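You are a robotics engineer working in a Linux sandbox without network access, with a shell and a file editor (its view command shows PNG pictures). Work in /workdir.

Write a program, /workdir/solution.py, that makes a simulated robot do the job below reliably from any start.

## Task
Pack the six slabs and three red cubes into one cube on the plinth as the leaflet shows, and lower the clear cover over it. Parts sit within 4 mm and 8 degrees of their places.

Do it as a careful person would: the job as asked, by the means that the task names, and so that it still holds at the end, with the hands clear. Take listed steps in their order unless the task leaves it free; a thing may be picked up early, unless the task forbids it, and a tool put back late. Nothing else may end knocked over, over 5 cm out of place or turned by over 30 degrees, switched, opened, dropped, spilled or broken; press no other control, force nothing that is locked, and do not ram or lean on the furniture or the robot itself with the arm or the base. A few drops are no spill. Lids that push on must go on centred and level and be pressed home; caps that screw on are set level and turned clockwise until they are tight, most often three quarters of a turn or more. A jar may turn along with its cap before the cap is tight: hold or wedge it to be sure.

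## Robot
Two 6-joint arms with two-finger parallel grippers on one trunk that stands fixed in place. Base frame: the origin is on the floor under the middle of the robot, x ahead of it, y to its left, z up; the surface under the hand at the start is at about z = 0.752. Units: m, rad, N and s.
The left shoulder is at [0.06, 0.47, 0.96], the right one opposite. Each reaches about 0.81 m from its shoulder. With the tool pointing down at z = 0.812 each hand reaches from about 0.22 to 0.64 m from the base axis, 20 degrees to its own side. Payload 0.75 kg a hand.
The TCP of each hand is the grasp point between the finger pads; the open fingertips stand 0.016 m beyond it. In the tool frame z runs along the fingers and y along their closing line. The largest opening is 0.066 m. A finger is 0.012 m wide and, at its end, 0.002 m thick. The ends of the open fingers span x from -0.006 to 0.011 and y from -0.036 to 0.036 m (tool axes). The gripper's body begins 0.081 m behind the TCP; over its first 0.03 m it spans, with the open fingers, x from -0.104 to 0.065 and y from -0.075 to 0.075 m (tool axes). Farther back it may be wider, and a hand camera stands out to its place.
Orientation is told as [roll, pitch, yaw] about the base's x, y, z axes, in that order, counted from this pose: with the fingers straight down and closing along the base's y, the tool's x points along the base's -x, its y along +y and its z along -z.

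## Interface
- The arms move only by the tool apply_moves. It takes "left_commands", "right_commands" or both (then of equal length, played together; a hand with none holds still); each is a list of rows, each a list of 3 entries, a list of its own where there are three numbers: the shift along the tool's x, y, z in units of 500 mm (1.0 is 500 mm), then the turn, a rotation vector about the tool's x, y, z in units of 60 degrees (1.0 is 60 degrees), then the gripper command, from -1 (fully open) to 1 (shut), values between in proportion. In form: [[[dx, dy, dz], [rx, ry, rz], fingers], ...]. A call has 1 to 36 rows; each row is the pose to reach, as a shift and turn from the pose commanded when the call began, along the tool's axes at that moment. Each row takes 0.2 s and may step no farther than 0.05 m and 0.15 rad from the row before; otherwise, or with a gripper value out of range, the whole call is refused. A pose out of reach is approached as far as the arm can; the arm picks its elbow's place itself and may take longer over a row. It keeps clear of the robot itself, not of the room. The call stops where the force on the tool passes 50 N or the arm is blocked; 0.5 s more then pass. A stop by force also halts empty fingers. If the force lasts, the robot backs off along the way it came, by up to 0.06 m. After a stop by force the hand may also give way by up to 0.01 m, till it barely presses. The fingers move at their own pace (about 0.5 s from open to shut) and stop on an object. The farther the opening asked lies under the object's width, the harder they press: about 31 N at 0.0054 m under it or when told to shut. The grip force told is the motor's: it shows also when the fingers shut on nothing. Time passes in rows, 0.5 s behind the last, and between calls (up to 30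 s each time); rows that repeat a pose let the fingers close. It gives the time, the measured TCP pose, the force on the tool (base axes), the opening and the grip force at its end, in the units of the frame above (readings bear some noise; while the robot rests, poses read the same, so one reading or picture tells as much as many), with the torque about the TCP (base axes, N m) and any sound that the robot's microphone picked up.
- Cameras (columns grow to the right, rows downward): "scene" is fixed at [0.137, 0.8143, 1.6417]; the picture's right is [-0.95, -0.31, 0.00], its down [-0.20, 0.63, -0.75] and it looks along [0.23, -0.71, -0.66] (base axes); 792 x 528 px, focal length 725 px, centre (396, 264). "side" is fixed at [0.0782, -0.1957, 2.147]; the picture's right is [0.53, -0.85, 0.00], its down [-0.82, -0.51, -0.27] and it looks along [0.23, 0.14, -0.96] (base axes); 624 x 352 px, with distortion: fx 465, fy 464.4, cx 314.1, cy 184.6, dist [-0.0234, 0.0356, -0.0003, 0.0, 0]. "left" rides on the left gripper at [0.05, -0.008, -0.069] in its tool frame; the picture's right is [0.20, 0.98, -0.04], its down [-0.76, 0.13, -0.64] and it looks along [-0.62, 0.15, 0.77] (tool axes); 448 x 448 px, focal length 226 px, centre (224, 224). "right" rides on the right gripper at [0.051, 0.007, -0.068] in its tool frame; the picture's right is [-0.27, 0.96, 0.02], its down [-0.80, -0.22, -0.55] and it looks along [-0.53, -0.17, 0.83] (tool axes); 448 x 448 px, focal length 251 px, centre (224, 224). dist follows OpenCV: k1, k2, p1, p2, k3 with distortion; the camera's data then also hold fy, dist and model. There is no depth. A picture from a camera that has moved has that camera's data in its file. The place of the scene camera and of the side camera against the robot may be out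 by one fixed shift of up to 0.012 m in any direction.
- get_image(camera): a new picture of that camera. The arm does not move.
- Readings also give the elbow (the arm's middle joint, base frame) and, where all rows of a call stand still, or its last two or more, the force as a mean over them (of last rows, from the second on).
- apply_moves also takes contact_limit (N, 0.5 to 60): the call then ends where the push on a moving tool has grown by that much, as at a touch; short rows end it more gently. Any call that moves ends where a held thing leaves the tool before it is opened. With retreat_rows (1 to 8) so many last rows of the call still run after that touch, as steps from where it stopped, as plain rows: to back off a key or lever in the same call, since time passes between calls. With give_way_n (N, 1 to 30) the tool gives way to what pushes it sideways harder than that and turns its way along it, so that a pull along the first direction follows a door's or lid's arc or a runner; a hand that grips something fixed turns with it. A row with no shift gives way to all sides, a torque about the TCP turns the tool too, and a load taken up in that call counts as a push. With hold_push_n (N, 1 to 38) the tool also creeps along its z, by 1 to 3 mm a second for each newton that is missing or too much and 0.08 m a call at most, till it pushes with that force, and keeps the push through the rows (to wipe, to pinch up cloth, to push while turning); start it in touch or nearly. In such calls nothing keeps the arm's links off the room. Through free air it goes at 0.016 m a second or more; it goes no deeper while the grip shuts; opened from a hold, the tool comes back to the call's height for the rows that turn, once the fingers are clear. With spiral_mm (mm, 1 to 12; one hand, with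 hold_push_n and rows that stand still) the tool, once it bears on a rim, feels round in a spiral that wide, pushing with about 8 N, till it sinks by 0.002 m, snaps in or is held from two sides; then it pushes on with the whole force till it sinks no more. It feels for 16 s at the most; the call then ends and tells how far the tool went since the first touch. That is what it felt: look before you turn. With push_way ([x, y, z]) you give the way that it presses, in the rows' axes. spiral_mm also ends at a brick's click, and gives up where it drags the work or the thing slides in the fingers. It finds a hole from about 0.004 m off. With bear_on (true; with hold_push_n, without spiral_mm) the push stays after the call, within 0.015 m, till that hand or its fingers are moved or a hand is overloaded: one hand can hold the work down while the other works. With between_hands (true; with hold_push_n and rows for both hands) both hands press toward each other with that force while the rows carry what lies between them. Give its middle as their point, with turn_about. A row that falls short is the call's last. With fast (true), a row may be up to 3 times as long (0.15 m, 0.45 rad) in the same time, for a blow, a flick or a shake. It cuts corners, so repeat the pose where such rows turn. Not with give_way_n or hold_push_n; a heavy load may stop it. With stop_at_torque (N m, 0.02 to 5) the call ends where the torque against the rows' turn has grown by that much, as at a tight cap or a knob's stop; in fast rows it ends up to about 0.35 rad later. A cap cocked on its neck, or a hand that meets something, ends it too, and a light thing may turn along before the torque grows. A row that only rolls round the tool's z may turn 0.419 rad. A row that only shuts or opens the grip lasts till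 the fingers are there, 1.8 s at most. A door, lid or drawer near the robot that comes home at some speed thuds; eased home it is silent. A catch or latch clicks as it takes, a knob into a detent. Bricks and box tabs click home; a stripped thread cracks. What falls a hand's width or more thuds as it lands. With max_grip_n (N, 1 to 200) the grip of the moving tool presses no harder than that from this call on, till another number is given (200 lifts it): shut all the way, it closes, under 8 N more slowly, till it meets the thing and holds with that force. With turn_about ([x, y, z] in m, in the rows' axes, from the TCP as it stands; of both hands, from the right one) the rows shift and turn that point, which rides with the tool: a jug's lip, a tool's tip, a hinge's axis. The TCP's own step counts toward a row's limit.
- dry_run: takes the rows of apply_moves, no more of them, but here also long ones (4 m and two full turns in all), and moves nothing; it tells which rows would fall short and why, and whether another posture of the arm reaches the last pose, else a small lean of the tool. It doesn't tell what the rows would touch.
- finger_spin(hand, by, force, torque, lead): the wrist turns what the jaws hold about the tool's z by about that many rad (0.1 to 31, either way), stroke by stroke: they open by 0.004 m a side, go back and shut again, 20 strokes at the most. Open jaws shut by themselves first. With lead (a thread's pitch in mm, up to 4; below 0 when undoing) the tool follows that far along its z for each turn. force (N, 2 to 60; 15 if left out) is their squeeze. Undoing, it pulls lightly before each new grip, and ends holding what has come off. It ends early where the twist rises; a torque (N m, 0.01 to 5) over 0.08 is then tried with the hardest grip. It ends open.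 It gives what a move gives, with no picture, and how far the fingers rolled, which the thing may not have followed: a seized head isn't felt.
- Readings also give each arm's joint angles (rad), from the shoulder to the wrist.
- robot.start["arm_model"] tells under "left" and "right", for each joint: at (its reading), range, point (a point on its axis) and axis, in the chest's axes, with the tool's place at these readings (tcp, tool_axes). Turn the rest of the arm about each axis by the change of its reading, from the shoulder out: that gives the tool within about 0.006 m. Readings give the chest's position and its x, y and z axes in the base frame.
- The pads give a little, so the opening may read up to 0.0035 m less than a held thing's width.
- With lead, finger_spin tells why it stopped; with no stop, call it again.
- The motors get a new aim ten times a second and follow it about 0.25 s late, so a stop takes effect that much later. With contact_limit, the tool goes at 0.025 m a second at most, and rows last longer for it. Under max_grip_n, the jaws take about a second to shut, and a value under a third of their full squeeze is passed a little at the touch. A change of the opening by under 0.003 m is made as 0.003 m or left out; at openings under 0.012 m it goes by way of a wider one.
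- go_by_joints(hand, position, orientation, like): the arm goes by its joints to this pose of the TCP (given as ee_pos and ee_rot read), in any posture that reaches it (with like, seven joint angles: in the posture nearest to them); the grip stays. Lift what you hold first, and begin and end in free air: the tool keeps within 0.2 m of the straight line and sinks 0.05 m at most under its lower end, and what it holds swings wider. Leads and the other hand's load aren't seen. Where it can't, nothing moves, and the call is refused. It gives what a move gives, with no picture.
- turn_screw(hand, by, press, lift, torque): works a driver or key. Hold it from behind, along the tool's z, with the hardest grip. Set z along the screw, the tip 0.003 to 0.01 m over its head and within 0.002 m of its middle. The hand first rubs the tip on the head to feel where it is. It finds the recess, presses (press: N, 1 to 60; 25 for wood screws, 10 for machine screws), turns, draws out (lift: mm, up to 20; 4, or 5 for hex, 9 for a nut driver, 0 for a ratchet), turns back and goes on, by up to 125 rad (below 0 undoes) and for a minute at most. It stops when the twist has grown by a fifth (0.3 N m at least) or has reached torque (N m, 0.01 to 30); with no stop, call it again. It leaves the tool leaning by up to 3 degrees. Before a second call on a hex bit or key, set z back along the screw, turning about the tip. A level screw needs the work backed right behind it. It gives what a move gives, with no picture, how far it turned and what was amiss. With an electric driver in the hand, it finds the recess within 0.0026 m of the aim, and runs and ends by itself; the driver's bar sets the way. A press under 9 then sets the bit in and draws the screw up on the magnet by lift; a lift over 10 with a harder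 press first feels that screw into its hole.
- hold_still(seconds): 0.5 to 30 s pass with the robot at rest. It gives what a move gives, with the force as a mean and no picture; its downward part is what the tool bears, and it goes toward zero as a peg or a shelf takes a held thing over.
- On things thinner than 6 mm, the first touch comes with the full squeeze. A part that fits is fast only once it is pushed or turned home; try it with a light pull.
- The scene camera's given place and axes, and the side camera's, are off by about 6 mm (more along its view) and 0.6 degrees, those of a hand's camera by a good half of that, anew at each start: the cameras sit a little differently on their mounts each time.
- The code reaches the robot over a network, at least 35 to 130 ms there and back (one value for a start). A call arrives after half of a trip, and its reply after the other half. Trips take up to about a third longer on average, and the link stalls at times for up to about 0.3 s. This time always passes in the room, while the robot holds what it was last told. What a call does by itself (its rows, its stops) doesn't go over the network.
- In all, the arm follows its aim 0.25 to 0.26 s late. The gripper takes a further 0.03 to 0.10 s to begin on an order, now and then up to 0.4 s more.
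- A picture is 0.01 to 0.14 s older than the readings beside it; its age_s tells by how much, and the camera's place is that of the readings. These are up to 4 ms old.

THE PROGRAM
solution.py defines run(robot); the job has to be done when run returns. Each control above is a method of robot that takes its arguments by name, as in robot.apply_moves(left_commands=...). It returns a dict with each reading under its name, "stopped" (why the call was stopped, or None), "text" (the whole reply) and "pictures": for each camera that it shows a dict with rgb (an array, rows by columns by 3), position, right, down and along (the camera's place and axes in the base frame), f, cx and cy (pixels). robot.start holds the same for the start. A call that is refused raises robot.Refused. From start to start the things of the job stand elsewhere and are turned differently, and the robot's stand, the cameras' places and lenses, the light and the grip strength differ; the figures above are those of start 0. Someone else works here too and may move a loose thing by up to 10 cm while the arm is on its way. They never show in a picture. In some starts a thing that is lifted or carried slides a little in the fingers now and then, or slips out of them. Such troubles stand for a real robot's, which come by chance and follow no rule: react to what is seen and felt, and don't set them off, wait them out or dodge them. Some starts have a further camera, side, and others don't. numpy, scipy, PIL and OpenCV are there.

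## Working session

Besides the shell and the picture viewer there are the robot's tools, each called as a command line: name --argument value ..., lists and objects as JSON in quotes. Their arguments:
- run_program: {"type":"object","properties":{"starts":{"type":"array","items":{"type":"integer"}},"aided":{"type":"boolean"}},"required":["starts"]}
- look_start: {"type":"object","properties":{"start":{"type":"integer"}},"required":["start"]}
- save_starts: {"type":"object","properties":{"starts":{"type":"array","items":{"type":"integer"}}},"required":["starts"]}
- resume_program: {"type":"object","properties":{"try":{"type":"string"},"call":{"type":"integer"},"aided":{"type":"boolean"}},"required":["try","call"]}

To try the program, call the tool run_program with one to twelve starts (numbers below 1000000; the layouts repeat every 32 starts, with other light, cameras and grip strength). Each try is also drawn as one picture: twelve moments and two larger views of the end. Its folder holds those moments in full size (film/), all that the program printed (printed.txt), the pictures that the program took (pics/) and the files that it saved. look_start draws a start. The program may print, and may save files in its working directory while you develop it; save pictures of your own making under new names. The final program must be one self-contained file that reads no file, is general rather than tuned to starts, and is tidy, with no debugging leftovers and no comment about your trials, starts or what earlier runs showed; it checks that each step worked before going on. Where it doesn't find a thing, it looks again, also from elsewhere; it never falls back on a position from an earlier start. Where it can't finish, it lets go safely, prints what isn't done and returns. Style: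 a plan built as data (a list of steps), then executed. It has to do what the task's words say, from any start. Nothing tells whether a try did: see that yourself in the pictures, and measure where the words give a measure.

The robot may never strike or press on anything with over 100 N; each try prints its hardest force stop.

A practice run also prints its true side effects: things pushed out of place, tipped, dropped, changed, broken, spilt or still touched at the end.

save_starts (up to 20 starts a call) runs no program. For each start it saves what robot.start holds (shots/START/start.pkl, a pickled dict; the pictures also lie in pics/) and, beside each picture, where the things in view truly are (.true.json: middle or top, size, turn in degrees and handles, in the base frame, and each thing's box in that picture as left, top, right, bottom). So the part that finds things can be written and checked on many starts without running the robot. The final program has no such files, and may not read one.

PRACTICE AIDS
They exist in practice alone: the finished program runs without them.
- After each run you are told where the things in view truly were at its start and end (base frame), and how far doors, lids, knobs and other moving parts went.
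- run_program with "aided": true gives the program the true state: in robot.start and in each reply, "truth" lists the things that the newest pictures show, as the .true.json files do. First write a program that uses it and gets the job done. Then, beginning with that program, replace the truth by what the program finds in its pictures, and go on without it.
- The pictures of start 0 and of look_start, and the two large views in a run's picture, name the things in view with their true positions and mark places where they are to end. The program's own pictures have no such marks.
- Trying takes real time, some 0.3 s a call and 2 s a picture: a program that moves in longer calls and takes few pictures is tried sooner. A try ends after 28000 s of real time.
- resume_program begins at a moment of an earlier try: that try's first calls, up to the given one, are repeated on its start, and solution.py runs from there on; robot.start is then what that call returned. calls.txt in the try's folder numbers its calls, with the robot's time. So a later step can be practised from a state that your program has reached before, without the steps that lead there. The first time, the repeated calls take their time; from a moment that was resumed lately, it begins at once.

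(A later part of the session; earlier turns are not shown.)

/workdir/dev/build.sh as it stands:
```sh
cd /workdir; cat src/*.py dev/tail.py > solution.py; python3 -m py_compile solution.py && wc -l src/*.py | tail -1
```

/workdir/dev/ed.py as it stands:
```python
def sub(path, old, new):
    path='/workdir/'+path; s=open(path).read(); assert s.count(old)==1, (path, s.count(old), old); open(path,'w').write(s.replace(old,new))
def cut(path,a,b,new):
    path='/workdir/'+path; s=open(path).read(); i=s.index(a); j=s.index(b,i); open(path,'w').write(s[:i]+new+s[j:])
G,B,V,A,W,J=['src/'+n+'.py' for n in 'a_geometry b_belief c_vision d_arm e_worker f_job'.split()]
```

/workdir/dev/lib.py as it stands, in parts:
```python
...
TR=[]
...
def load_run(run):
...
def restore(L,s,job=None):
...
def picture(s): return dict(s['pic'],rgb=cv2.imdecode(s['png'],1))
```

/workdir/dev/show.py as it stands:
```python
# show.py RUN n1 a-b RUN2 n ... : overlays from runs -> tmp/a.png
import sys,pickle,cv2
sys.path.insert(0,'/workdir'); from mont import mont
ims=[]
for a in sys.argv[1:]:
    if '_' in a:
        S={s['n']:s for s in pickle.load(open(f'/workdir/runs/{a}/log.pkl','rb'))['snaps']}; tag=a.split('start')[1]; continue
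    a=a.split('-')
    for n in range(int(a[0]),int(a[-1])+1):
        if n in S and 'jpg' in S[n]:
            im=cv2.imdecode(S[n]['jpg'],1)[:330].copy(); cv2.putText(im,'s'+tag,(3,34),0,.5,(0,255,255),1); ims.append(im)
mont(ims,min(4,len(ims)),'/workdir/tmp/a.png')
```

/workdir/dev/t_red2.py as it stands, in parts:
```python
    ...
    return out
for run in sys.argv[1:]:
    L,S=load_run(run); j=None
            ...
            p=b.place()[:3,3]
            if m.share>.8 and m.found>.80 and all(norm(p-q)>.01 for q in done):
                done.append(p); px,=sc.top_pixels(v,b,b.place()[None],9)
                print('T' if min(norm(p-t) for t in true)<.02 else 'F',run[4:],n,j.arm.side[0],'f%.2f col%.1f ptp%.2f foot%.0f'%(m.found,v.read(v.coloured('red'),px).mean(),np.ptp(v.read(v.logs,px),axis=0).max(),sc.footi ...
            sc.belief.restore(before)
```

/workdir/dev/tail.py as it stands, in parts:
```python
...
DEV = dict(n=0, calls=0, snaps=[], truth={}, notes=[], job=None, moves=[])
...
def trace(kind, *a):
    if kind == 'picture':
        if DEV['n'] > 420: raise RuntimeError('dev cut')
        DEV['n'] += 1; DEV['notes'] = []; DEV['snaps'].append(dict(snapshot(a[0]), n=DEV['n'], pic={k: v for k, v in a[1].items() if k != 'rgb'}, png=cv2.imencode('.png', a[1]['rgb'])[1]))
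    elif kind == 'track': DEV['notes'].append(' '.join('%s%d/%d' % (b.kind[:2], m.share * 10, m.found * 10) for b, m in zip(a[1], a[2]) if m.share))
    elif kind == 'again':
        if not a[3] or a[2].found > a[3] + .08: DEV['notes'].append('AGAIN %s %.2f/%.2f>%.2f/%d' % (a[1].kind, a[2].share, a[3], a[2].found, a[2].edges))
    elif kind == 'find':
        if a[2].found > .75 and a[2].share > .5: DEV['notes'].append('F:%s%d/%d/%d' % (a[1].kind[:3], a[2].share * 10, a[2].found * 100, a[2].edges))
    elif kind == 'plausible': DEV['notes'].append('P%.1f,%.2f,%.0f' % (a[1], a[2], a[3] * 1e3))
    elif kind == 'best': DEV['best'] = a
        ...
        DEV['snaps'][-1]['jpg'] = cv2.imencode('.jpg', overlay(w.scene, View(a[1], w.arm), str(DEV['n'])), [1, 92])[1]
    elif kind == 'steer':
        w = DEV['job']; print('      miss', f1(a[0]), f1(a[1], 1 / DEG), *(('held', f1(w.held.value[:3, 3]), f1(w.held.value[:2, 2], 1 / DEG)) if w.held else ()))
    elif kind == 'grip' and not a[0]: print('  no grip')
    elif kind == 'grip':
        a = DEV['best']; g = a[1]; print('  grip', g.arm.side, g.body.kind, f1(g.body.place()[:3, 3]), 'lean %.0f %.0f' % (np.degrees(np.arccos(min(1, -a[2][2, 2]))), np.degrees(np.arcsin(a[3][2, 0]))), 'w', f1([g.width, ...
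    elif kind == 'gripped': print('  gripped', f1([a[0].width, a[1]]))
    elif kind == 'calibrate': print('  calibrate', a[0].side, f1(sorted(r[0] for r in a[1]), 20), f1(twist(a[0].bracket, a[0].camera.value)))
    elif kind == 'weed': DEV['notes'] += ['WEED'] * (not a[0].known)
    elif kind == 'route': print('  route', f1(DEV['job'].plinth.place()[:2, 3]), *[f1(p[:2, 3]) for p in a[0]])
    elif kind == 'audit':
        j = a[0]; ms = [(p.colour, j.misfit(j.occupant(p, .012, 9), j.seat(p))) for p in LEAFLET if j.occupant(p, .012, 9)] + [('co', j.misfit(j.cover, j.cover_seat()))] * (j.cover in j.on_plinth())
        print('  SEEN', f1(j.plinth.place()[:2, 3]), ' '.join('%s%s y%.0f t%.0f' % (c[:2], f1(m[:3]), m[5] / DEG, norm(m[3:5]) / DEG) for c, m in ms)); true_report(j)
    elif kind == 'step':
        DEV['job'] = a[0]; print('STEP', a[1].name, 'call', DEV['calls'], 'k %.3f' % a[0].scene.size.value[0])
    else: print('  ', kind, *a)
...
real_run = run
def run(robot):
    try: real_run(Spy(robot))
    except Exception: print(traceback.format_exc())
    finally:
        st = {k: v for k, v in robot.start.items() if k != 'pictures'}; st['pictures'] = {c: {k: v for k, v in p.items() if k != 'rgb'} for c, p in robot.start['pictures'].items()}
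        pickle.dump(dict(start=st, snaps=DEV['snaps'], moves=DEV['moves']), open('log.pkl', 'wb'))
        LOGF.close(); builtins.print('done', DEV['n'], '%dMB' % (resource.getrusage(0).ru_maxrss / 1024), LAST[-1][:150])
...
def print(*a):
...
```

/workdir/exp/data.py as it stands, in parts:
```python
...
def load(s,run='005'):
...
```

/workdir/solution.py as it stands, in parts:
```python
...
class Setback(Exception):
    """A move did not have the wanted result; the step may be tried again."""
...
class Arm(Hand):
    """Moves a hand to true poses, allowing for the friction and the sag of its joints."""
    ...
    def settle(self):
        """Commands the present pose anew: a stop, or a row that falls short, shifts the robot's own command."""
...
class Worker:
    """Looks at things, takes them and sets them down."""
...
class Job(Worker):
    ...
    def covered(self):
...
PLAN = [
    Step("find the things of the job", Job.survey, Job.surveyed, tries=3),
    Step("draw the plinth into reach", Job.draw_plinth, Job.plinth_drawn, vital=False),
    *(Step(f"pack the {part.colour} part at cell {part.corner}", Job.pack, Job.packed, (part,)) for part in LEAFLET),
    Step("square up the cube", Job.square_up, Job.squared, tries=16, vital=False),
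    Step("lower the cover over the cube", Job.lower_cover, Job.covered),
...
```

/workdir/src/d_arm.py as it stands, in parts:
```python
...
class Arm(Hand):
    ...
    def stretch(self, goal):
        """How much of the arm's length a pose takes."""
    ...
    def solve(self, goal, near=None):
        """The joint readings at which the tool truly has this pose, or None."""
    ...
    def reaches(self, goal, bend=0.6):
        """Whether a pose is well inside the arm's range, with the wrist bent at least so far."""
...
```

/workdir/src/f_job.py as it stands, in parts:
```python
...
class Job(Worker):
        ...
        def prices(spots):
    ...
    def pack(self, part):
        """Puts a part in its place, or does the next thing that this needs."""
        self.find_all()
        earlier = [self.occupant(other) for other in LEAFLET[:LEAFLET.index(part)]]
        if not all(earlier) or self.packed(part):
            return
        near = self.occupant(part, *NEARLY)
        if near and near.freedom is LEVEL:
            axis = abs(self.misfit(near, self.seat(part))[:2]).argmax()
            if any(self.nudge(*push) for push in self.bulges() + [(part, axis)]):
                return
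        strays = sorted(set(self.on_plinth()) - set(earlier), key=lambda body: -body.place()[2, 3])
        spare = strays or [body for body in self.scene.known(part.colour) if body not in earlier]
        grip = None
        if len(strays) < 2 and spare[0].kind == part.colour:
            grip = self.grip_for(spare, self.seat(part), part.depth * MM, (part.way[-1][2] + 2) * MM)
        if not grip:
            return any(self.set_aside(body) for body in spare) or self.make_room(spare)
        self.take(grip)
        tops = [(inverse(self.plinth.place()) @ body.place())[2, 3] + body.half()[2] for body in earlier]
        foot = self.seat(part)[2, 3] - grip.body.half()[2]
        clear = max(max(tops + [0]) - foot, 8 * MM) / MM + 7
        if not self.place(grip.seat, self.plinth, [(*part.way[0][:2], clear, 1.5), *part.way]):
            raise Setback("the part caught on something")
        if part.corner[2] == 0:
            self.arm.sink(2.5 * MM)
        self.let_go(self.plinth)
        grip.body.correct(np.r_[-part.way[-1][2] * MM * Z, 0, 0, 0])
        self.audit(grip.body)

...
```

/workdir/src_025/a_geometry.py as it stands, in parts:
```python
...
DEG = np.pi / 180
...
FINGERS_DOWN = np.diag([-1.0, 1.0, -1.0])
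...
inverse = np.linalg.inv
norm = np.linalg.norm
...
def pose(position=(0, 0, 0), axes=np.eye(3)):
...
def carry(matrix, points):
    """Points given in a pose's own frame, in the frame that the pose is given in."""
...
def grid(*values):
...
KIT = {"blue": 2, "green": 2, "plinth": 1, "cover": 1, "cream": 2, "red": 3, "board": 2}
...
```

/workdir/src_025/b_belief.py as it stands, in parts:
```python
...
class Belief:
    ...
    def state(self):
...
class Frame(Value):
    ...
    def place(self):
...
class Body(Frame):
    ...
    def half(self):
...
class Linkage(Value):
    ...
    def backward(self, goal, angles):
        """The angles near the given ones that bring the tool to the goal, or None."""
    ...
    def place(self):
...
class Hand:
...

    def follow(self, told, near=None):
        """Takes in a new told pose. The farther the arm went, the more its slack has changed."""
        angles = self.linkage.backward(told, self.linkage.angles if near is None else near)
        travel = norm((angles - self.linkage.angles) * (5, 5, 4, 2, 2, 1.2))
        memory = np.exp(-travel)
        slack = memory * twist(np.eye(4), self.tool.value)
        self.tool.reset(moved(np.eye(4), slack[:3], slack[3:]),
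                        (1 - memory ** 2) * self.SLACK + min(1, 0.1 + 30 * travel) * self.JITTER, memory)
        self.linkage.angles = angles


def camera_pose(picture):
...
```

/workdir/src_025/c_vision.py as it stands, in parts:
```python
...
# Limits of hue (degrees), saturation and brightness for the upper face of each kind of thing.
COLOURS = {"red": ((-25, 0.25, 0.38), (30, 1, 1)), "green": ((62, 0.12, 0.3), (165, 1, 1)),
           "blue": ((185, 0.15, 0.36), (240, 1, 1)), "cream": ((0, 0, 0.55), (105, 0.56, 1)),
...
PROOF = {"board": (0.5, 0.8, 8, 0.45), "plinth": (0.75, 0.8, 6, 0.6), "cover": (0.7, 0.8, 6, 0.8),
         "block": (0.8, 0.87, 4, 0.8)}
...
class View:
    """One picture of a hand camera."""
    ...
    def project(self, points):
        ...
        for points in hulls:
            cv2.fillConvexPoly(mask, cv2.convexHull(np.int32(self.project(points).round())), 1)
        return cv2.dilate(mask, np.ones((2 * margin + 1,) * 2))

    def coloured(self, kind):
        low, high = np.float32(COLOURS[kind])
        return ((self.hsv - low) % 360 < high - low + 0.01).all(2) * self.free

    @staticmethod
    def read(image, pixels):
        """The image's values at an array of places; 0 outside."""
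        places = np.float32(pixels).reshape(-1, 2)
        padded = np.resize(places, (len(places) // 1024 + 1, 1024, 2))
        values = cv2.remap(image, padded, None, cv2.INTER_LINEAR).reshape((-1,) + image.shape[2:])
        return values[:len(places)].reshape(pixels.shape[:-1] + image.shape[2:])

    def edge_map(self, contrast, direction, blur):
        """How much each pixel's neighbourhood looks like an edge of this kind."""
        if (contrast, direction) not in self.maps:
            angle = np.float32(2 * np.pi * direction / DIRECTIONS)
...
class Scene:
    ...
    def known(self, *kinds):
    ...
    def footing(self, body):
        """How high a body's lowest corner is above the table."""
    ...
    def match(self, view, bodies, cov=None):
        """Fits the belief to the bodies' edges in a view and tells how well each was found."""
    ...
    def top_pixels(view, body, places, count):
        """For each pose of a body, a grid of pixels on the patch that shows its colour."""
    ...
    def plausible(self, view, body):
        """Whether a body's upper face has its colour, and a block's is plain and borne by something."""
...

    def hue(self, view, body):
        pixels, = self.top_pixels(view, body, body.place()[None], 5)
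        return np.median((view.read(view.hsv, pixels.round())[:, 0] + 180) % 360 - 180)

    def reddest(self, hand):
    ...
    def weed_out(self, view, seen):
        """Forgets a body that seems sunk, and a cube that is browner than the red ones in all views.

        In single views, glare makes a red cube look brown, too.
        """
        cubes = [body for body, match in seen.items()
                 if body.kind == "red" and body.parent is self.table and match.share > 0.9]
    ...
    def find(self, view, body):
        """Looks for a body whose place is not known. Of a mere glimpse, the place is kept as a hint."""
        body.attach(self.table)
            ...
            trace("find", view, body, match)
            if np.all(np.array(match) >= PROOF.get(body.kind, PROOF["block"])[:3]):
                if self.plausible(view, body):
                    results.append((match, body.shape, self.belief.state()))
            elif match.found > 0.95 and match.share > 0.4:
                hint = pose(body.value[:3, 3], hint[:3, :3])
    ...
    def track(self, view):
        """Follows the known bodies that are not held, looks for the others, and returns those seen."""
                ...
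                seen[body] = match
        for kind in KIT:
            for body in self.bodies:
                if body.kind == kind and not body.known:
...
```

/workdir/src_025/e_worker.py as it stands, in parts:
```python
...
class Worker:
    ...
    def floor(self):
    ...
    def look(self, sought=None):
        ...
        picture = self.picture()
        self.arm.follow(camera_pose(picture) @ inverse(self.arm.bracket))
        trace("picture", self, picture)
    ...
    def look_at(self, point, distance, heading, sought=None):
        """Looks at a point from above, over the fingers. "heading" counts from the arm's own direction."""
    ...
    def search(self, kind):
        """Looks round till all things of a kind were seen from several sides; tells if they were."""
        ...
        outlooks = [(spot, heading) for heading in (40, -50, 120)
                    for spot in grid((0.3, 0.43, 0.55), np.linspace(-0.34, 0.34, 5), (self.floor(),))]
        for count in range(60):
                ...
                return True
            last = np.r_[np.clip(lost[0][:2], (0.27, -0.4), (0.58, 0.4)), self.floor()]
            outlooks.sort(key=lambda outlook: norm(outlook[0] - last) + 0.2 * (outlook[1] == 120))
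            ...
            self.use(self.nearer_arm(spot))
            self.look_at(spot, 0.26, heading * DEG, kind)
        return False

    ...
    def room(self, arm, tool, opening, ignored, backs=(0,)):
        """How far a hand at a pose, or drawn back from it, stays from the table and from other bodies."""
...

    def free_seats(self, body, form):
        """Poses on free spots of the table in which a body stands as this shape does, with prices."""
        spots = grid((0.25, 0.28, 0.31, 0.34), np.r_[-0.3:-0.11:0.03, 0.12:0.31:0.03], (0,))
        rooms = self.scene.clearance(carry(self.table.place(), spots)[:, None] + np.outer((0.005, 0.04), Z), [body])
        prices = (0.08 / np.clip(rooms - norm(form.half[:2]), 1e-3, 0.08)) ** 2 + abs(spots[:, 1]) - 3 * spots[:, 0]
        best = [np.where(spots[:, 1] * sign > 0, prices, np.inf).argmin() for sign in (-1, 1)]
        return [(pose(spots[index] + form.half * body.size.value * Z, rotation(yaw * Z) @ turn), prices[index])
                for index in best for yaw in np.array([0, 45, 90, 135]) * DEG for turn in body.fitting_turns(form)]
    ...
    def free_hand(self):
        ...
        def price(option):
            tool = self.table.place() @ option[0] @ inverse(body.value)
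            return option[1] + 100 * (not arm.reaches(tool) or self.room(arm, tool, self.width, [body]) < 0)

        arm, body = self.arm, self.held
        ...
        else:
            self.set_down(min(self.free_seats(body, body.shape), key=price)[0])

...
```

```bash
cd /workdir/dev && python3 - <<'EOF'
s=open('t_red2.py').read()
s=s.replace("m.found>.80","m.found>.62")
s=s.replace("for run in sys.argv[1:]:","""def hue2(view, body):
    pts=carry(body.place(), grid(*[np.linspace(-.7,.7,5)]*3)*body.half())
    hue,sat,val=view.read(view.hsv,view.project(pts).round()).T
    hue=(hue+180)%360-180
    return np.median(hue[np.argsort(-sat*(abs(hue)<45))[:20]])
for run in sys.argv[1:]:""")
s=s.replace("sc.footing(b)*1e3),'","sc.footing(b)*1e3),'H%.1f'%hue2(v,b),'")
open('t_red2.py','w').write(s)
EOF
export OPENBLAS_NUM_THREADS=1; (python3 t_red2.py 028_start243 028_start239 028_start240 028_start241 028_start242 028_start244 027_start224 027_start197 > ../tmp/r1.txt 2>&1 &  python3 t_red2.py 028_start245 028_start258 028_start260 028_start262 028_start266 028_start268 > ../tmp/r2.txt 2>&1; wait); cat ../tmp/r1.txt ../tmp/r2.txt > ../tmp/r.txt; cat > t_red3.py <<'EOF'
import re,numpy as np,collections
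R=[]
for l in open('../tmp/r.txt'):
    m=re.match(r'([TF]) (\S+) (\d+) (.) f(\S+) col(\S+) ptp(\S+) foot(\S+) H(\S+) \((\S+) (\S+) (\S+)\)',l)
    if m: R.append((m[1],m[2],int(m[3]),m[4],*map(float,m.groups()[4:])))
for key in sorted({(r[1],r[3]) for r in R}):
    T=[r for r in R if (r[1],r[3])==key and r[0]=='T' and r[4]>.87 and r[6]<.42]; F=[r for r in R if (r[1],r[3])==key and r[0]=='F' and r[6]<.42 and r[5]>=.8 and r[4]<.99]
    if not T: continue
    a,b=np.median([r[9] for r in T]),np.median([r[8] for r in T])
    print(*key,'top %.0f: T %.0f..%.0f F %s'%(a,min(r[9] for r in T)-a,max(r[9] for r in T)-a,sorted(int(r[9]-a) for r in F)[:5]),'| sat %.0f: T %.0f..%.0f F %s'%(b,min(r[8] for r in T)-b,max(r[8] for r in T)-b,sorted(int(r[8]-b) for r in F)[:5]))
EOF
python3 t_red3.py
```

```text
start197 l top 12: T -1..2 F [15, 15, 16] | sat 9: T -4..4 F [14, 14, 16]
start197 r top 14: T -1..0 F [15] | sat 12: T -1..1 F [14]
start224 l top 22: T -6..2 F [-3] | sat 16: T -2..7 F [0]
start224 r top 21: T -2..1 F [] | sat 16: T -0..0 F []
start239 l top 6: T -4..2 F [23] | sat 4: T -1..3 F [22]
start239 r top 15: T 0..1 F [] | sat 12: T -1..2 F []
start240 l top -4: T -2..4 F [] | sat -4: T -1..1 F []
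start240 r top -1: T 0..0 F [19, 19, 20, 20] | sat -2: T -1..1 F [17, 17, 20, 20]
start241 l top 11: T -1..1 F [] | sat 9: T -3..2 F []
start241 r top 11: T -1..1 F [] | sat 10: T -1..2 F []
start242 l top 3: T -3..7 F [21] | sat 1: T -1..2 F [20]
start242 r top 0: T -0..-0 F [] | sat -5: T 0..0 F []
start243 l top -3: T 0..16 F [19, 20] | sat -5: T -4..2 F [21, 21]
start243 r top 5: T 0..0 F [19, 19, 23] | sat 2: T -0..0 F [18, 18, 21]
start244 l top 4: T -2..10 F [20] | sat 2: T -1..2 F [22]
start244 r top 3: T 0..0 F [16, 18] | sat 3: T -0..0 F [13, 15]
start245 l top 12: T -1..4 F [] | sat 9: T -2..3 F []
start258 l top -7: T -1..2 F [22] | sat -6: T -3..1 F [20]
start258 r top 0: T 0..0 F [17, 18, 19, 20] | sat 0: T -1..0 F [15, 15, 16, 17]
start260 l top 4: T 0..1 F [] | sat 3: T -4..1 F []
start262 l top 10: T -3..0 F [] | sat 8: T -4..2 F []
start262 r top 7: T 0..0 F [19] | sat 5: T -0..0 F [16]
start266 l top 16: T -1..4 F [11, 12] | sat 14: T -3..1 F [6, 12]
start266 r top 19: T 0..0 F [10, 10, 10] | sat 17: T 0..0 F [10, 11, 12]
start268 l top 5: T -6..2 F [19] | sat 3: T -2..3 F [18]
start268 r top 8: T -1..0 F [13, 15] | sat 5: T -1..2 F [14, 16]
```

```bash
cd /workdir && grep -n 'STEP pack the red' runs/028_start245/trace.txt; sed -n '/STEP pack the cream/,/Traceback/p' runs/028_start245/trace.txt | cut -c1-170 | tail -48; cd dev; OPENBLAS_NUM_THREADS=1 python3 show.py 028_start245 42 44 45 46 48 50
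```

```text
59:STEP pack the red part at cell (0, 0, 0) call 133 k 0.964
91:STEP pack the red part at cell (0, 0, 0) call 168 k 0.963
      miss [1.7 2.4 4.2] [0.6 -0.3 -0.3] held [4.3 -0.4 12.4] [0.4 -0.3]
   #29 c115 r k13 pl4/8 bo1/9
      miss [1.6 2.1 5.1] [0.6 -0.2 -0.3] held [4.3 -0.4 12.4] [0.4 -0.3]
   #30 c117 r k13 pl5/9 bo1/9
      miss [-0.2 -0.2 -0.9] [-0.3 0.3 -0.2] held [4.3 -0.4 12.4] [0.4 -0.3]
   #31 c119 r k13 pl4/9 bo1/9
      miss [0.4 -1.1 -1.6] [-0.4 0.2 0.0] held [4.3 -0.4 12.4] [0.4 -0.4]
   #32 c121 r k13 pl4/9 bo1/9
      miss [0.2 -2.1 -1.6] [-0.2 0.2 -0.3] held [4.3 -0.4 12.4] [0.4 -0.4]
   #33 c129 r k13 pl7/9 co3/8 cr7/8 cr10/9 bo4/9
   #34 c131 r k13 pl8/9 co0/9 cr8/9 cr10/9 bo1/9 bo6/9
   #35 c133 r k13 bl10/9 bl7/9 gr8/9 gr10/9 pl7/8 cr9/8 cr10/9 re10/9 re10/9 re10/9 bo6/9 bo1/9
  SEEN [330.3 27.5] cr[-0.0 0.3 0.5] y0 t0
  TRUE [328.0 27.0] 
STEP pack the red part at cell (0, 0, 0) call 133 k 0.964
  grip left red [435.2 215.4 770.1] lean 0 -0 w [22.7 36.7] cost 0.3
   #36 c137 l k13 bl3/9 bl3/9 gr6/9 gr5/9 re3/9 re10/9 bo3/9
   #37 c140 l k13 bl3/9 bl1/9 gr2/9 re10/9 bo2/8
      miss [0.4 -0.8 0.1] [-0.1 -0.2 0.1]
   #38 c142 l k13 bl2/8 re9/9 bo2/8
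      miss [-0.2 -0.3 -0.3] [0.1 -0.3 0.0]
  gripped [22.7 21.7]
   #39 c146 l k13 pl4/7 cr5/9
   #40 c148 l k13 pl3/8 cr6/9
   hold red 0.84>0.84 [ 0.7 -0.6  0.4  0.2 -0.2 -0.1]
   #41 c150 l k13 pl3/9 cr5/9
      miss [1.1 -0.9 3.0] [-0.3 -0.1 -0.2] held [4.7 -0.9 14.1] [-0.2 -0.4]
   #42 c152 l k13 pl3/9 cr5/9
      miss [0.9 -1.1 1.0] [-0.5 -0.4 -0.2] held [4.7 -0.9 14.1] [-0.2 -0.4]
   #43 c154 l k13 pl2/9 cr6/9
      miss [0.6 1.4 -0.8] [0.2 -0.0 0.2] held [4.7 -0.9 14.1] [-0.2 -0.4]
   #44 c156 l k13 pl2/9 cr6/9
      miss [0.5 0.9 -0.9] [-0.0 -0.0 0.2] held [4.7 -0.9 14.1] [-0.2 -0.4]
   #45 c158 l k13 pl2/9 cr6/9
      miss [0.4 0.7 -3.4] [0.1 0.0 0.0] held [4.7 -0.9 14.1] [-0.2 -0.4]
   #46 c160 l k13 pl2/9 cr6/9
      miss [0.3 0.8 -3.4] [0.3 0.0 -0.1] held [4.7 -0.9 14.1] [-0.2 -0.4]
   #47 c162 l k13 pl2/9 cr6/9
      miss [0.3 0.8 -3.3] [0.7 0.0 -0.1] held [4.7 -0.9 14.1] [-0.2 -0.4]
   #48 c164 l k13 pl2/9 cr6/9
      miss [-1.2 -1.3 -3.6] [0.3 0.0 -0.0] held [4.7 -0.9 14.1] [-0.2 -0.4]
   #49 c166 l k13 pl2/9 cr6/9
      miss [-1.1 -1.2 -3.6] [0.3 0.3 0.0] held [4.7 -0.9 14.1] [-0.2 -0.4]
   #50 c168 l k13 pl2/9 cr6/9
      miss [-1.1 -1.2 -3.5] [0.5 0.5 0.0] held [4.7 -0.9 14.1] [-0.2 -0.4]
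Setback in 'pack the red part at cell (0, 0, 0)': the part caught on something
STEP pack the red part at cell (0, 0, 0) call 168 k 0.963
Traceback (most recent call last):
```

View /workdir/tmp/a.png

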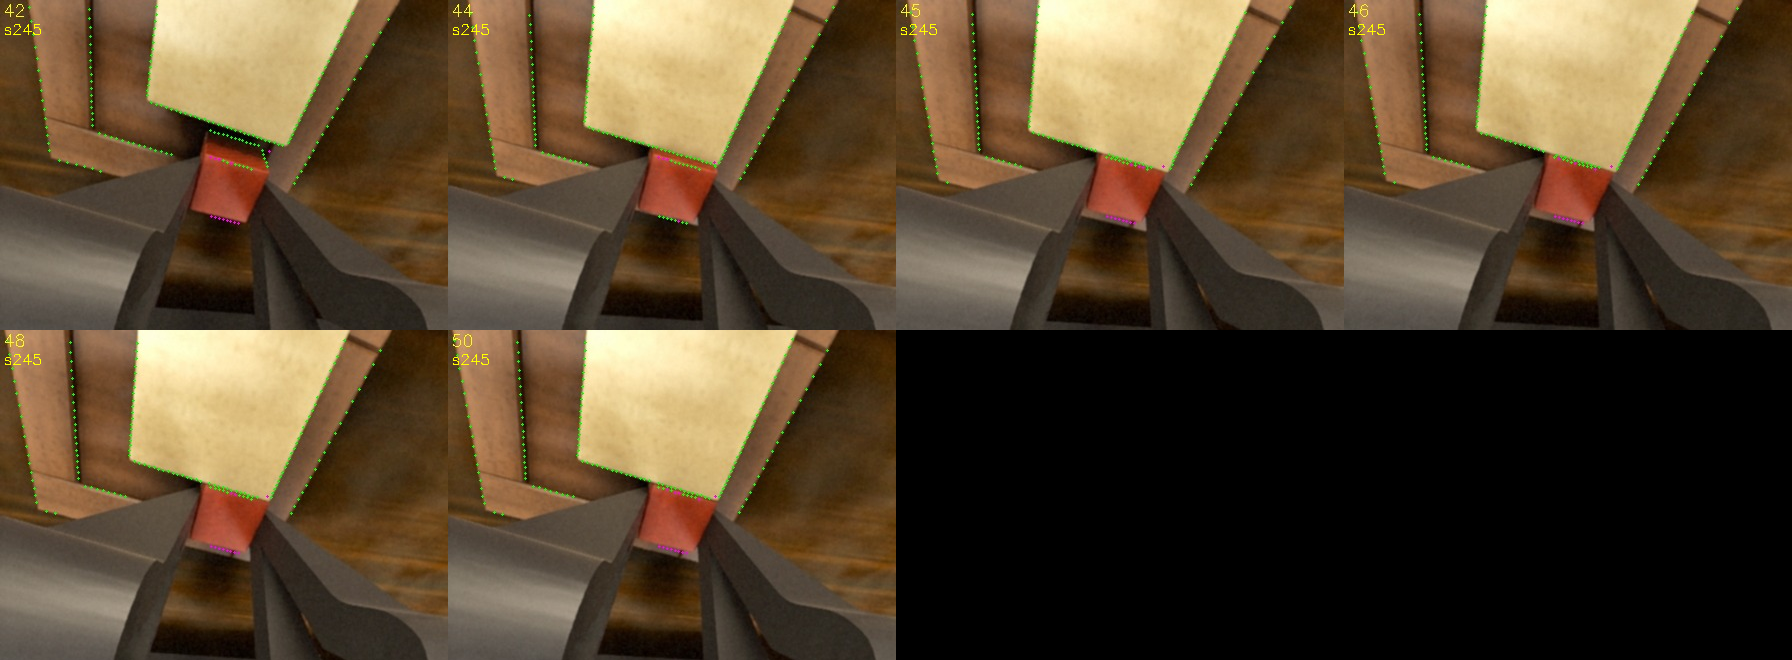

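```bash
cd /workdir/dev && cat > t_free.py <<'EOF'
from lib import *
L,S=load_run('028_start245'); j=restore(L,S[50]); arm,body=j.arm,j.held; j.width=.0217
for seat,price in j.free_seats(body,body.shape)[::3]:
    tool=j.table.place()@seat@inverse(body.value)
    print(seat[:3,3],round(price,2),arm.reaches(tool),round(arm.stretch(tool),3),round(j.room(arm,tool,j.width,[body])*1e3,1))
EOF
OPENBLAS_NUM_THREADS=1 python3 t_free.py
```

```text
[ 0.34  -0.3    0.012] 0.28 False 1.354 8.0
[ 0.34  -0.3    0.012] 0.28 False 1.36 8.0
[ 0.34  -0.3    0.012] 0.28 False 1.348 8.0
[ 0.34  -0.3    0.012] 0.28 False 1.345 8.0
[ 0.34  -0.3    0.012] 0.28 False 1.357 8.0
[ 0.34  -0.3    0.012] 0.28 False 1.346 8.0
[0.28  0.27  0.012] 0.43 False 0.484 8.0
[0.28  0.27  0.012] 0.43 False 0.488 8.0
[0.28  0.27  0.012] 0.43 False 0.499 8.0
[0.28  0.27  0.012] 0.43 False 0.494 8.0
[0.28  0.27  0.012] 0.43 False 0.495 8.0
```

```bash
cd /workdir/dev && cat > t_free.py <<'EOF'
from lib import *
L,S=load_run('028_start245'); j=restore(L,S[50]); arm,body=j.arm,j.held; j.width=.0217
print(arm.linkage.limits)
for z in (.742+.012,.762+.012,.752+.09):
  print(z)
  for x in (.25,.28,.31,.34):
    row=''
    for y in np.arange(0,.31,.03):
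        t=pose((x,y,z),FINGERS_DOWN); a=arm.solve(t)
        row+=' %d:%s'%(arm.reaches(t),'--' if a is None else '%.2f/%.2f/%.2f'%(a[1],a[2],a[4])) if y>.17 else ' %d'%arm.reaches(t)
    print(x,row)
EOF
OPENBLAS_NUM_THREADS=1 python3 t_free.py
```

```text
[[-3.054  3.054]
 [-1.815  1.222]
 [ 0.035  3.107]
 [-3.054  3.054]
 [-1.833  2.199]
 [-3.054  3.054]]
0.754
0.25  1 1 1 1 1 1 0:0.43/2.14/0.55 0:0.39/2.24/0.50 0:0.35/2.33/0.45 0:0.31/2.41/0.41 0:0.27/2.49/0.37
0.28  1 1 1 1 1 1 0:0.47/2.07/0.59 0:0.42/2.17/0.54 0:0.38/2.25/0.50 0:0.34/2.33/0.45 0:0.31/2.40/0.42
0.31  1 1 1 1 1 1 1:0.50/1.99/0.63 0:0.46/2.08/0.58 0:0.42/2.17/0.54 0:0.38/2.24/0.50 0:0.35/2.31/0.47
0.34  1 1 1 1 1 1 1:0.55/1.90/0.68 1:0.50/1.99/0.63 0:0.46/2.08/0.59 0:0.43/2.15/0.55 0:0.40/2.21/0.52
0.774
0.25  1 1 1 1 1 1 1:0.37/2.14/0.61 0:0.32/2.24/0.56 0:0.28/2.33/0.52 0:0.23/2.41/0.48 0:0.19/2.49/0.45
0.28  1 1 1 1 1 1 1:0.41/2.07/0.65 1:0.36/2.17/0.60 0:0.32/2.25/0.56 0:0.28/2.33/0.52 0:0.24/2.40/0.49
0.31  1 1 1 1 1 1 1:0.45/1.99/0.69 1:0.40/2.08/0.64 1:0.36/2.17/0.60 0:0.32/2.24/0.57 0:0.29/2.31/0.53
0.34  1 1 1 1 1 1 1:0.50/1.90/0.73 1:0.45/1.99/0.69 1:0.41/2.08/0.65 1:0.37/2.15/0.61 0:0.34/2.21/0.58
0.842
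0.25  1 1 1 1 1 1 1:0.20/2.10/0.82 1:0.14/2.20/0.79 1:0.07/2.29/0.77 1:0.01/2.37/0.75 1:-0.04/2.44/0.73
0.28  1 1 1 1 1 1 1:0.24/2.03/0.85 1:0.18/2.13/0.82 1:0.13/2.21/0.79 1:0.07/2.29/0.77 1:0.02/2.36/0.75
0.31  1 1 1 1 1 1 1:0.29/1.96/0.88 1:0.24/2.05/0.85 1:0.18/2.13/0.82 1:0.13/2.20/0.79 1:0.09/2.27/0.78
0.34  1 1 1 1 1 1 1:0.35/1.87/0.91 1:0.29/1.96/0.88 1:0.24/2.04/0.85 1:0.19/2.11/0.83 1:0.15/2.17/0.81
```

```bash
cd /workdir && python3 - <<'EOF'
import sys; sys.path.insert(0,'dev')
from ed import *
sub(B,"""    def follow(self, told, near=None):
        \"\"\"Takes in a new told pose. The farther the arm went, the more its slack has changed.\"\"\"
        angles = self.linkage.backward(told, self.linkage.angles if near is None else near)
""","""    def follow(self, told, near):
        \"\"\"Takes in a new told pose near these angles. The farther the arm went, the more its slack has changed.\"\"\"
        if (angles := self.linkage.backward(told, near)) is None:
            angles = near
""")
sub(W,"self.arm.follow(camera_pose(picture) @ inverse(self.arm.bracket))","self.arm.follow(camera_pose(picture) @ inverse(self.arm.bracket), self.arm.linkage.angles)")
sub(V,"""    def hue(self, view, body):
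        pixels, = self.top_pixels(view, body, body.place()[None], 5)
        return np.median((view.read(view.hsv, pixels.round())[:, 0] + 180) % 360 - 180)
""","""    @staticmethod
    def hue(view, body):
        \"\"\"The hue of a reddish body where its colour is fullest: glare makes red look pale and brown.\"\"\"
        pixels = view.project(carry(body.place(), grid(*[np.linspace(-0.7, 0.7, 5)] * 3) * body.half())).round()
        hues, saturations, _ = ((view.read(view.hsv, pixels) + 180) % 360 - 180).T
        return np.median(hues[np.argsort(-saturations * view.read(view.free, pixels) * (abs(hues) < 45))[:20]])
""")
sub(V,"""        \"\"\"Forgets a body that seems sunk, and a cube that is browner than the red ones in all views.

        In single views, glare makes a red cube look brown, too.
        \"\"\"
""","""        \"\"\"Forgets a body that seems sunk, and a cube that is browner than the red ones in all views.\"\"\"
""")
sub(V,'"red": ((-25, 0.25, 0.38), (30, 1, 1))','"red": ((-25, 0.17, 0.38), (33, 1, 1))')
sub(V,"""            if np.all(np.array(match) >= PROOF.get(body.kind, PROOF["block"])[:3]):
                if self.plausible(view, body):
                    results.append((match, body.shape, self.belief.state()))
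""","""            if np.all(np.array(match) >= PROOF.get(body.kind, PROOF["block"])[:3]) and self.plausible(view, body):
                results.append((match, body.shape, self.belief.state()))
""")
sub(V,"Of a mere glimpse, the place is kept as a hint.","Of a doubtful sight, the place is kept as a hint.")
sub(W,"""for spot in grid((0.3, 0.43, 0.55), np.linspace""","""for spot in grid((0.3, 0.44, 0.58), np.linspace""")
sub(W,"""(0.27, -0.4), (0.58, 0.4)), self.floor()]""","""(0.27, -0.4), (0.64, 0.4)), self.floor()]""")
sub(W,"""            self.look_at(spot, 0.26, heading * DEG, kind)
""","""            self.look_at(spot + self.scene.random.uniform(-0.04, 0.04, 3) * (X + Y), 0.26, heading * DEG, kind)
""")
sub(W,"""        for kind in KIT:
            if kind != "board" and not self.search(kind):""","""        \"\"\"Goes through the kit twice, as the search for one thing may cast doubt on another.\"\"\"
        for kind in [*KIT] * 2:
            if kind != "board" and not self.search(kind):""")
sub(W,"""    def free_seats(self, body, form):
        \"\"\"Poses on free spots of the table in which a body stands as this shape does, with prices.\"\"\"
""","""    def free_seats(self, body, form, count=1):
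        \"\"\"Poses in which a body stands as this shape does, on so many free spots to either side, with prices.\"\"\"
""")
sub(W,"""        best = [np.where(spots[:, 1] * sign > 0, prices, np.inf).argmin() for sign in (-1, 1)]
""","""        best = np.ravel([np.where(spots[:, 1] * sign > 0, prices, np.inf).argsort()[:count] for sign in (-1, 1)])
""")
sub(W,"""            return option[1] + 100 * (not arm.reaches(tool) or self.room(arm, tool, self.width, [body]) < 0)
""","""            cramped = self.room(arm, tool, self.width, [body]) < 0
            return option[1] + 100 * cramped + 1000 * (not arm.reaches(tool, 0.45))
""")
sub(W,"self.free_seats(body, body.shape), key=price)","self.free_seats(body, body.shape, 8), key=price)")
sub(J,"""        if not self.place(grip.seat, self.plinth, [(*part.way[0][:2], clear, 1.5), *part.way]):
""","""        way = [(*part.way[0][:2], clear, 1.5), *part.way]
        if not any(self.place(grip.seat, self.plinth, way) for _ in range(2)):
""")
EOF
bash dev/build.sh; cd dev; cat > t_243.py <<'EOF'
from lib import *
L,S=load_run('028_start243')
for n in (2,45,105,41,101,126):
    j=restore(L,S[n]); v=View(picture(S[n]),j.arm)
    for b in j.scene.known('red'): b.hues={j.arm:[-5]}
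    TR.clear(); j.scene.track(v); print(n,[b.place()[:3,3] for b in j.scene.known('red')])
EOF
OPENBLAS_NUM_THREADS=1 python3 t_243.py; cat t_survey.py all_survey.sh | head -50
```

```text
 1875 total
2 [array([0.501, 0.185, 0.772]), array([0.426, 0.137, 0.763]), array([0.649, 0.13 , 0.77 ])]
45 [array([0.502, 0.178, 0.766]), array([0.426, 0.132, 0.755]), array([0.652, 0.119, 0.765])]
105 [array([0.502, 0.178, 0.766]), array([0.426, 0.132, 0.755]), array([0.652, 0.119, 0.764])]
41 [array([0.503, 0.178, 0.766]), array([0.427, 0.132, 0.755])]
101 [array([0.502, 0.178, 0.766]), array([0.426, 0.132, 0.755])]
126 [array([0.502, 0.179, 0.766]), array([0.426, 0.132, 0.755])]
from lib import *
from data import load,STARTS
def compare(sc,T):
    out=[]
    for t in T:
        k=[k for k in KIT if (k+' slab' in t['name'] or t['name']==k+' cube' or (k in('plinth','cover','board') and t['name'].endswith(k) and 'puzzle board' not in t['name']))]
        if not k or t['centre'][0]>.7 or abs(t['centre'][1])>.45: continue
        c=sc.known(k[0])
        b=min(c,key=lambda b:norm(b.place()[:2,3]-t['centre'][:2])) if c else None
        if b is None or norm(b.place()[:2,3]-t['centre'][:2])>.02: out.append(k[0]+' MISSING'); continue
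        P=b.place(); d=(P[:3,3]-t['centre'])*1e3+(13*Z if k[0]=='cover' else 0)
        yaw=(np.degrees(np.arctan2(P[1,0],P[0,0]))-t['yaw']+45)%90-45; tilt=np.degrees(np.arccos(min(1,P[2,2])))-min(t['tilt']%90,90-t['tilt']%90)
        out.append('%s %.0f %.0f %.0f y%.0f t%.0f'%(k[0][:3],*d,yaw,tilt))
    return ' | '.join(sorted(out))
FP=[]
def note(sc,v,old,T,s,tag):
    for b in sc.known():
        if b in old: continue
        d=min([norm(b.place()[:2,3]-t['centre'][:2]) for t in T if b.kind+' slab' in t['name'] or t['name']==b.kind+' cube' or t['name'].endswith(' '+b.kind)]+[9])
        if d>.028 or (b.kind in('green','blue') and b.shape.half[2]<.02) or (b.kind=='cream' and b.shape.half[2]>.02):
            im=cv2.copyMakeBorder(draw(sc,v,'',3,[b]),150,150,150,150,0); u=np.int32(v.project(b.place()[:3,3])*3); im=im[u[1]:u[1]+300,u[0]:u[0]+300].copy(); cv2.putText(im,f'{s} {tag} {b.kind} {d*1e3:.0f}',(3,16),0,.5,(0,255,255),1); FP.append(im); mont(FP,6,f'/workdir/tmp/fp{eval(sys.argv[1])[0]}.png')
if __name__=='__main__':
  verbose=len(sys.argv)>2
  mo=pickle.load(open('/workdir/tmp/mounts.pkl','rb'))
  for s in (eval(sys.argv[1]) if len(sys.argv)>1 else STARTS):
    st,P,T=load(s); be=Belief(); H={h:Hand(be,st,h) for h in('left','right')}; sc=Scene(be); ims=[]; t0=time.time(); cnt=[]
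    for h in H:
        for tag in [f'{h} fingers {k}' for k in range(3)]+[f'{h} survey {k}' for k in range(8)]:
            pic,rd=P[tag]; hd=H[h]; hd.opening=rd[h+'_grip_width']; hd.follow(camera_pose(pic)@inverse(hd.bracket)); v=View(pic,hd); TR.clear(); t1=time.time()
            if 'fingers' in tag:
                hd.fingers.shape=finger_shape(hd.opening); m=sc.match(v,[hd.fingers])
                if verbose: print(tag,m,twist(hd.bracket,hd.camera.value)*1e3,mo[s,h]*1e3)
                continue
            old=sc.known(); seen=sc.track(v); note(sc,v,old,T,s,tag); ims.append(draw(sc,v,tag,1)); cnt.append('%d%s'%(len(sc.known()),'!'*sum(a[0]=='again' for a in TR)))
            if verbose:
                print(tag,round(time.time()-t1,1),len(seen),len(sc.known()))
                for a in TR:
                    if a[0]=='track': print('   track',' '.join('%s %.2f/%.2f'%(b.kind,*m) for b,m in zip(a[2],a[3]) if m.share))
                    elif a[3].found>.5 or a[0]=='again': print('   ',a[0],a[2].kind,np.array(a[3]),np.array(a[4:]))
    k=np.mean([t['size'][0]/.11 for t in T if 'plinth' in t['name']]+[t['size'][2]/.1012 for t in T if 'cover' in t['name']])
    print(s,'t %.0f'%(time.time()-t0),' '.join(cnt),'k %.3f true %.3f'%(sc.size.value[0],k)); print('   ',compare(sc,T))
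    mont(ims,4,f'/workdir/tmp/s{s}.png')
cd /workdir; rm -f tmp/fp*.png; export OPENBLAS_NUM_THREADS=1; python3 dev/t_survey.py "[0,1,2,3,4,5]" > tmp/o1 & python3 dev/t_survey.py "[6,7,9,10,11,14]" >tmp/o2; wait; cat tmp/o1 tmp/o2 | grep -oE "^[0-9].*|[a-z]+ MISSING|boa [^|]*" | tr '\n' ' ' | sed -E 's/ ([0-9]+ t [0-9])/\n\1/g'; python3 mont.py tmp/a.png 1 1 tmp/fp*.png
```

```bash
cd /workdir/dev && cat > t_red4.py <<'EOF'
from lib import *
for run in sorted(glob.glob('../runs/028_*')):
    run=os.path.basename(run); L,S=load_run(run); j=None; out=''; t0=time.time()
    true=[b.place()[:3,3] for b in restore(L,S[22]).scene.known('red')]+([np.array([.649,.124,.767])] if '243' in run else [])
    for n in (1,2,3,4,5,6,8,11,12):
        j=restore(L,S[n],j); sc=j.scene; v=View(picture(S[n]),j.arm)
        for b in sc.known('red'): b.known=False
        if sc.known(): sc.match(v,sc.known())
        for b in sc.bodies:
            if b.kind=='red' and not sc.find(v,b): break
        d=[min(norm(b.place()[:3,3]-t) for t in true)<.025 for b in sc.known('red')]
        out+=' %d%s'%(sum(d),'F'*(len(d)-sum(d)))
    print(run,out,'%.0f'%(time.time()-t0),flush=True)
EOF
export OPENBLAS_NUM_THREADS=1; SRC=src_025 python3 t_red4.py > ../tmp/o1 2>&1 & python3 t_red4.py > ../tmp/o2 2>&1; wait; paste ../tmp/o1 ../tmp/o2
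```

```text
028_start239  3 0 0 1 2 2 0 0 2 5	028_start239  3 0 0F 1 2 2 0 0 2 6
028_start240  2 2 2F 1 2 1 0 0 0 6	028_start240  2 2 2F 1 2 1 0 0 0 6
028_start241  0FFF 2 0 0 3 3 0 0 2 6	028_start241  0FFF 2 0 0 3 3 0 0 2 6
028_start242  2 2 0 2 1 0 0 0 0 5	028_start242  2 2 0 2 1 0 0 0 0 5
	028_start243  2 2 0 1 2 2 0 0 1 21
	028_start244  3 2 1 2F 2 1 0 0 0 6
	028_start245  3 0 2 2F 1 1 0 0 0 6
	028_start258  2 1 2 2F 2 1 0 0 1 6
	028_start260  2 0 2F 2 2 1 0 0 0 6bash:  3889 Killed                     python3 t_red4.py > ../tmp/o2 2>&1
```

```bash
cd /workdir/dev && cat > t_red4.py <<'EOF'
from lib import *
def top(sc,view,body):
    pixels, = sc.top_pixels(view, body, body.place()[None], 5); v=view.read(view.hsv, pixels.round())
    return np.median((v[:, 0] + 180) % 360 - 180),np.median(v[:,1])
R=[]
for run in sys.argv[2:]:
    L,S=load_run(run); j=None
    true=[b.place()[:3,3] for n in (7,13,20) for b in restore(L,S[n]).scene.known('red')]+([np.array([.649,.124,.767])] if '243' in run else [])
    for n in list(range(2,20))+[45,105]*('243' in run):
        j=restore(L,S[n],j); sc=j.scene; v=View(picture(S[n]),j.arm); TR.clear(); sc.sought=None
        for b in sc.known('red'): b.known=False
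        if sc.known(): sc.match(v,sc.known())
        for b in sc.bodies:
            if b.kind=='red' and not sc.find(v,b): break
        for b in sc.known('red'): R.append((run,j.arm.side[0],n,min(norm(b.place()[:3,3]-t) for t in true)<.025,*top(sc,v,b),sc.hue(v,b)))
pickle.dump(R,open(sys.argv[1],'wb'))
EOF
export OPENBLAS_NUM_THREADS=1; (python3 t_red4.py ../tmp/h1.pkl 028_start243 028_start239 028_start240 028_start241 028_start242 028_start244 027_start224 027_start197 &  python3 t_red4.py ../tmp/h2.pkl 028_start245 028_start258 028_start260 028_start262 028_start266 028_start268 027_start203; wait); cat > t_red5.py <<'EOF'
import pickle,numpy as np
R=pickle.load(open('../tmp/h1.pkl','rb'))+pickle.load(open('../tmp/h2.pkl','rb'))
for key in sorted({r[:2] for r in R}):
    T=np.array([r[4:] for r in R if r[:2]==key and r[3]]); F=np.array([r[4:] for r in R if r[:2]==key and not r[3]])
    if not len(T): continue
    m=np.median(T,0)
    print(*key,len(T),'top %.0f sat %.2f: T %.0f..%.0f'%(m[0],m[1],T[:,0].min()-m[0],T[:,0].max()-m[0]),'| full %.0f: T %.0f..%.0f'%(m[2],T[:,2].min()-m[2],T[:,2].max()-m[2]),' F',' '.join('%.0f/%.0f(%.2f)'%(f[0]-m[0],f[2]-m[2],f[1]) for f in F))
EOF
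python3 t_red5.py
```

```text
027_start197 l 10 top 12 sat 0.81: T -1..2 | full 9: T -4..2  F 16/14(0.66) 14/14(0.75)
027_start197 r 7 top 14 sat 0.81: T -1..0 | full 12: T -1..1  F 
027_start203 l 11 top -0 sat 0.64: T -5..3 | full -2: T -4..3  F 
027_start224 l 8 top 18 sat 0.71: T -2..5 | full 15: T -1..2  F 
027_start224 r 3 top 21 sat 0.82: T -0..1 | full 16: T -0..0  F 
028_start239 l 5 top 6 sat 0.59: T -3..1 | full 4: T -1..2  F 
028_start239 r 4 top 15 sat 0.73: T -0..0 | full 12: T -1..1  F 
028_start240 l 8 top -4 sat 0.52: T -3..3 | full -4: T -1..2  F 22/21(0.54)
028_start240 r 2 top -1 sat 0.56: T -0..0 | full -2: T -1..1  F 
028_start241 l 8 top 11 sat 0.65: T -1..1 | full 10: T -5..1  F 
028_start241 r 10 top 11 sat 0.69: T -1..0 | full 10: T -1..2  F 
028_start242 l 6 top 3 sat 0.55: T -1..7 | full 3: T -4..1  F 
028_start242 r 1 top -0 sat 0.60: T 0..0 | full -5: T 0..0  F 
028_start243 l 11 top -3 sat 0.56: T -0..16 | full -5: T -4..2  F 21/20(0.58)
028_start243 r 3 top 5 sat 0.62: T -0..0 | full 2: T -0..0  F 
028_start244 l 8 top 4 sat 0.64: T -2..10 | full 2: T -1..2  F 19/20(0.69) 21/21(0.60)
028_start244 r 3 top 3 sat 0.71: T -0..2 | full 3: T -0..1  F 
028_start245 l 7 top 12 sat 0.77: T -1..4 | full 9: T -2..1  F 15/15(0.71)
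028_start258 l 8 top -7 sat 0.59: T -2..1 | full -6: T -3..1  F 25/21(0.51)
028_start258 r 4 top 0 sat 0.64: T -0..0 | full 0: T -0..0  F 
028_start260 l 7 top 4 sat 0.64: T -1..1 | full 3: T -4..1  F 17/19(0.69)
028_start262 l 8 top 9 sat 0.77: T -2..1 | full 8: T -4..2  F 
028_start262 r 2 top 7 sat 0.78: T -0..0 | full 5: T -0..0  F 
028_start266 l 12 top 16 sat 0.76: T -1..3 | full 14: T -3..1  F 
028_start266 r 1 top 19 sat 0.81: T 0..0 | full 17: T 0..0  F 
028_start268 l 8 top 5 sat 0.68: T -6..1 | full 3: T -3..2  F 19/19(0.51)
028_start268 r 12 top 7 sat 0.74: T -0..0 | full 6: T -1..2  F 
```

```bash
cd /workdir && python3 - <<'EOF'
import sys; sys.path.insert(0,'dev')
from ed import *
s=open('/workdir/'+J).read()
s=s[:s.index('def run(robot):')]+'''def attempt(name, action, *details):
    """Tells if an action went through. Whatever goes wrong, the program stays in charge of the hands."""
    try:
        action(*details)
    except Exception as setback:
        trace("error", setback)
        print(f"Setback in '{name}': {setback}")
        return False
    return True


def run(robot):
    """Always works at the first step that is not done, so that what came undone is mended."""
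    job, tries, in_order = Job(robot), {step: step.tries for step in PLAN}, True

    def undone():
        return [step for step in PLAN if not step.done(job, *step.details)]

    while (step := next((step for step in undone() if tries[step] or step.vital), None)) and tries[step]:
        tries[step] -= 1
        trace("step", job, step)
        in_order = in_order or attempt(step.name, job.recover)
        if in_order and step in undone():
            in_order = attempt(step.name, step.action, job, *step.details)
    left = [step.name for step in undone()]
    if not any(attempt("withdraw", job.withdraw) for _ in range(3)):
        left.append("take the hands clear")
    print("Not done: " + "; ".join(left) if left else "The cube is packed and covered.")
'''
open('/workdir/'+J,'w').write(s)
sub('dev/tail.py',"    elif kind == 'weed':","""    elif kind == 'error':
        if not isinstance(a[0], Setback): print(traceback.format_exc())
    elif kind == 'weed':""")
sub('dev/tail.py',"if DEV['n'] > 420: raise RuntimeError('dev cut')","if DEV['n'] > DEV.get('cut', 420): raise KeyboardInterrupt('dev cut')")
sub('dev/tail.py',"    except Exception: print(traceback.format_exc())","    except BaseException: print(traceback.format_exc())")
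EOF
cat > dev/x_fault.py <<'EOF'
# practice of the recovery: the program is interrupted at random moments
DEV['cut'] = 600; XR = []
_send, _place, _run0 = Arm.send, Worker.place, run
def send(self, commands):
    if DEV['n'] > 12 and XR[0].random() < 0.016:
        _send(self, commands[:max(1, int(len(commands) * XR[0].random()))]); self.settle()
        raise Setback('made up in ' + '>'.join(f.name for f in traceback.extract_stack()[-7:-1]))
    _send(self, commands)
def place(self, seat, parent, way): return _place(self, seat, parent, way) and XR[0].random() > 0.3
Arm.send, Worker.place = send, place
def run(robot):
    XR.append(np.random.default_rng(int(robot.start['pictures']['left']['rgb'].sum()))); _run0(robot)
EOF
bash dev/build.sh; cat dev/x_fault.py >> solution.py; rm -rf runs/027_*/log.pkl
```

```text
 1878 total
```

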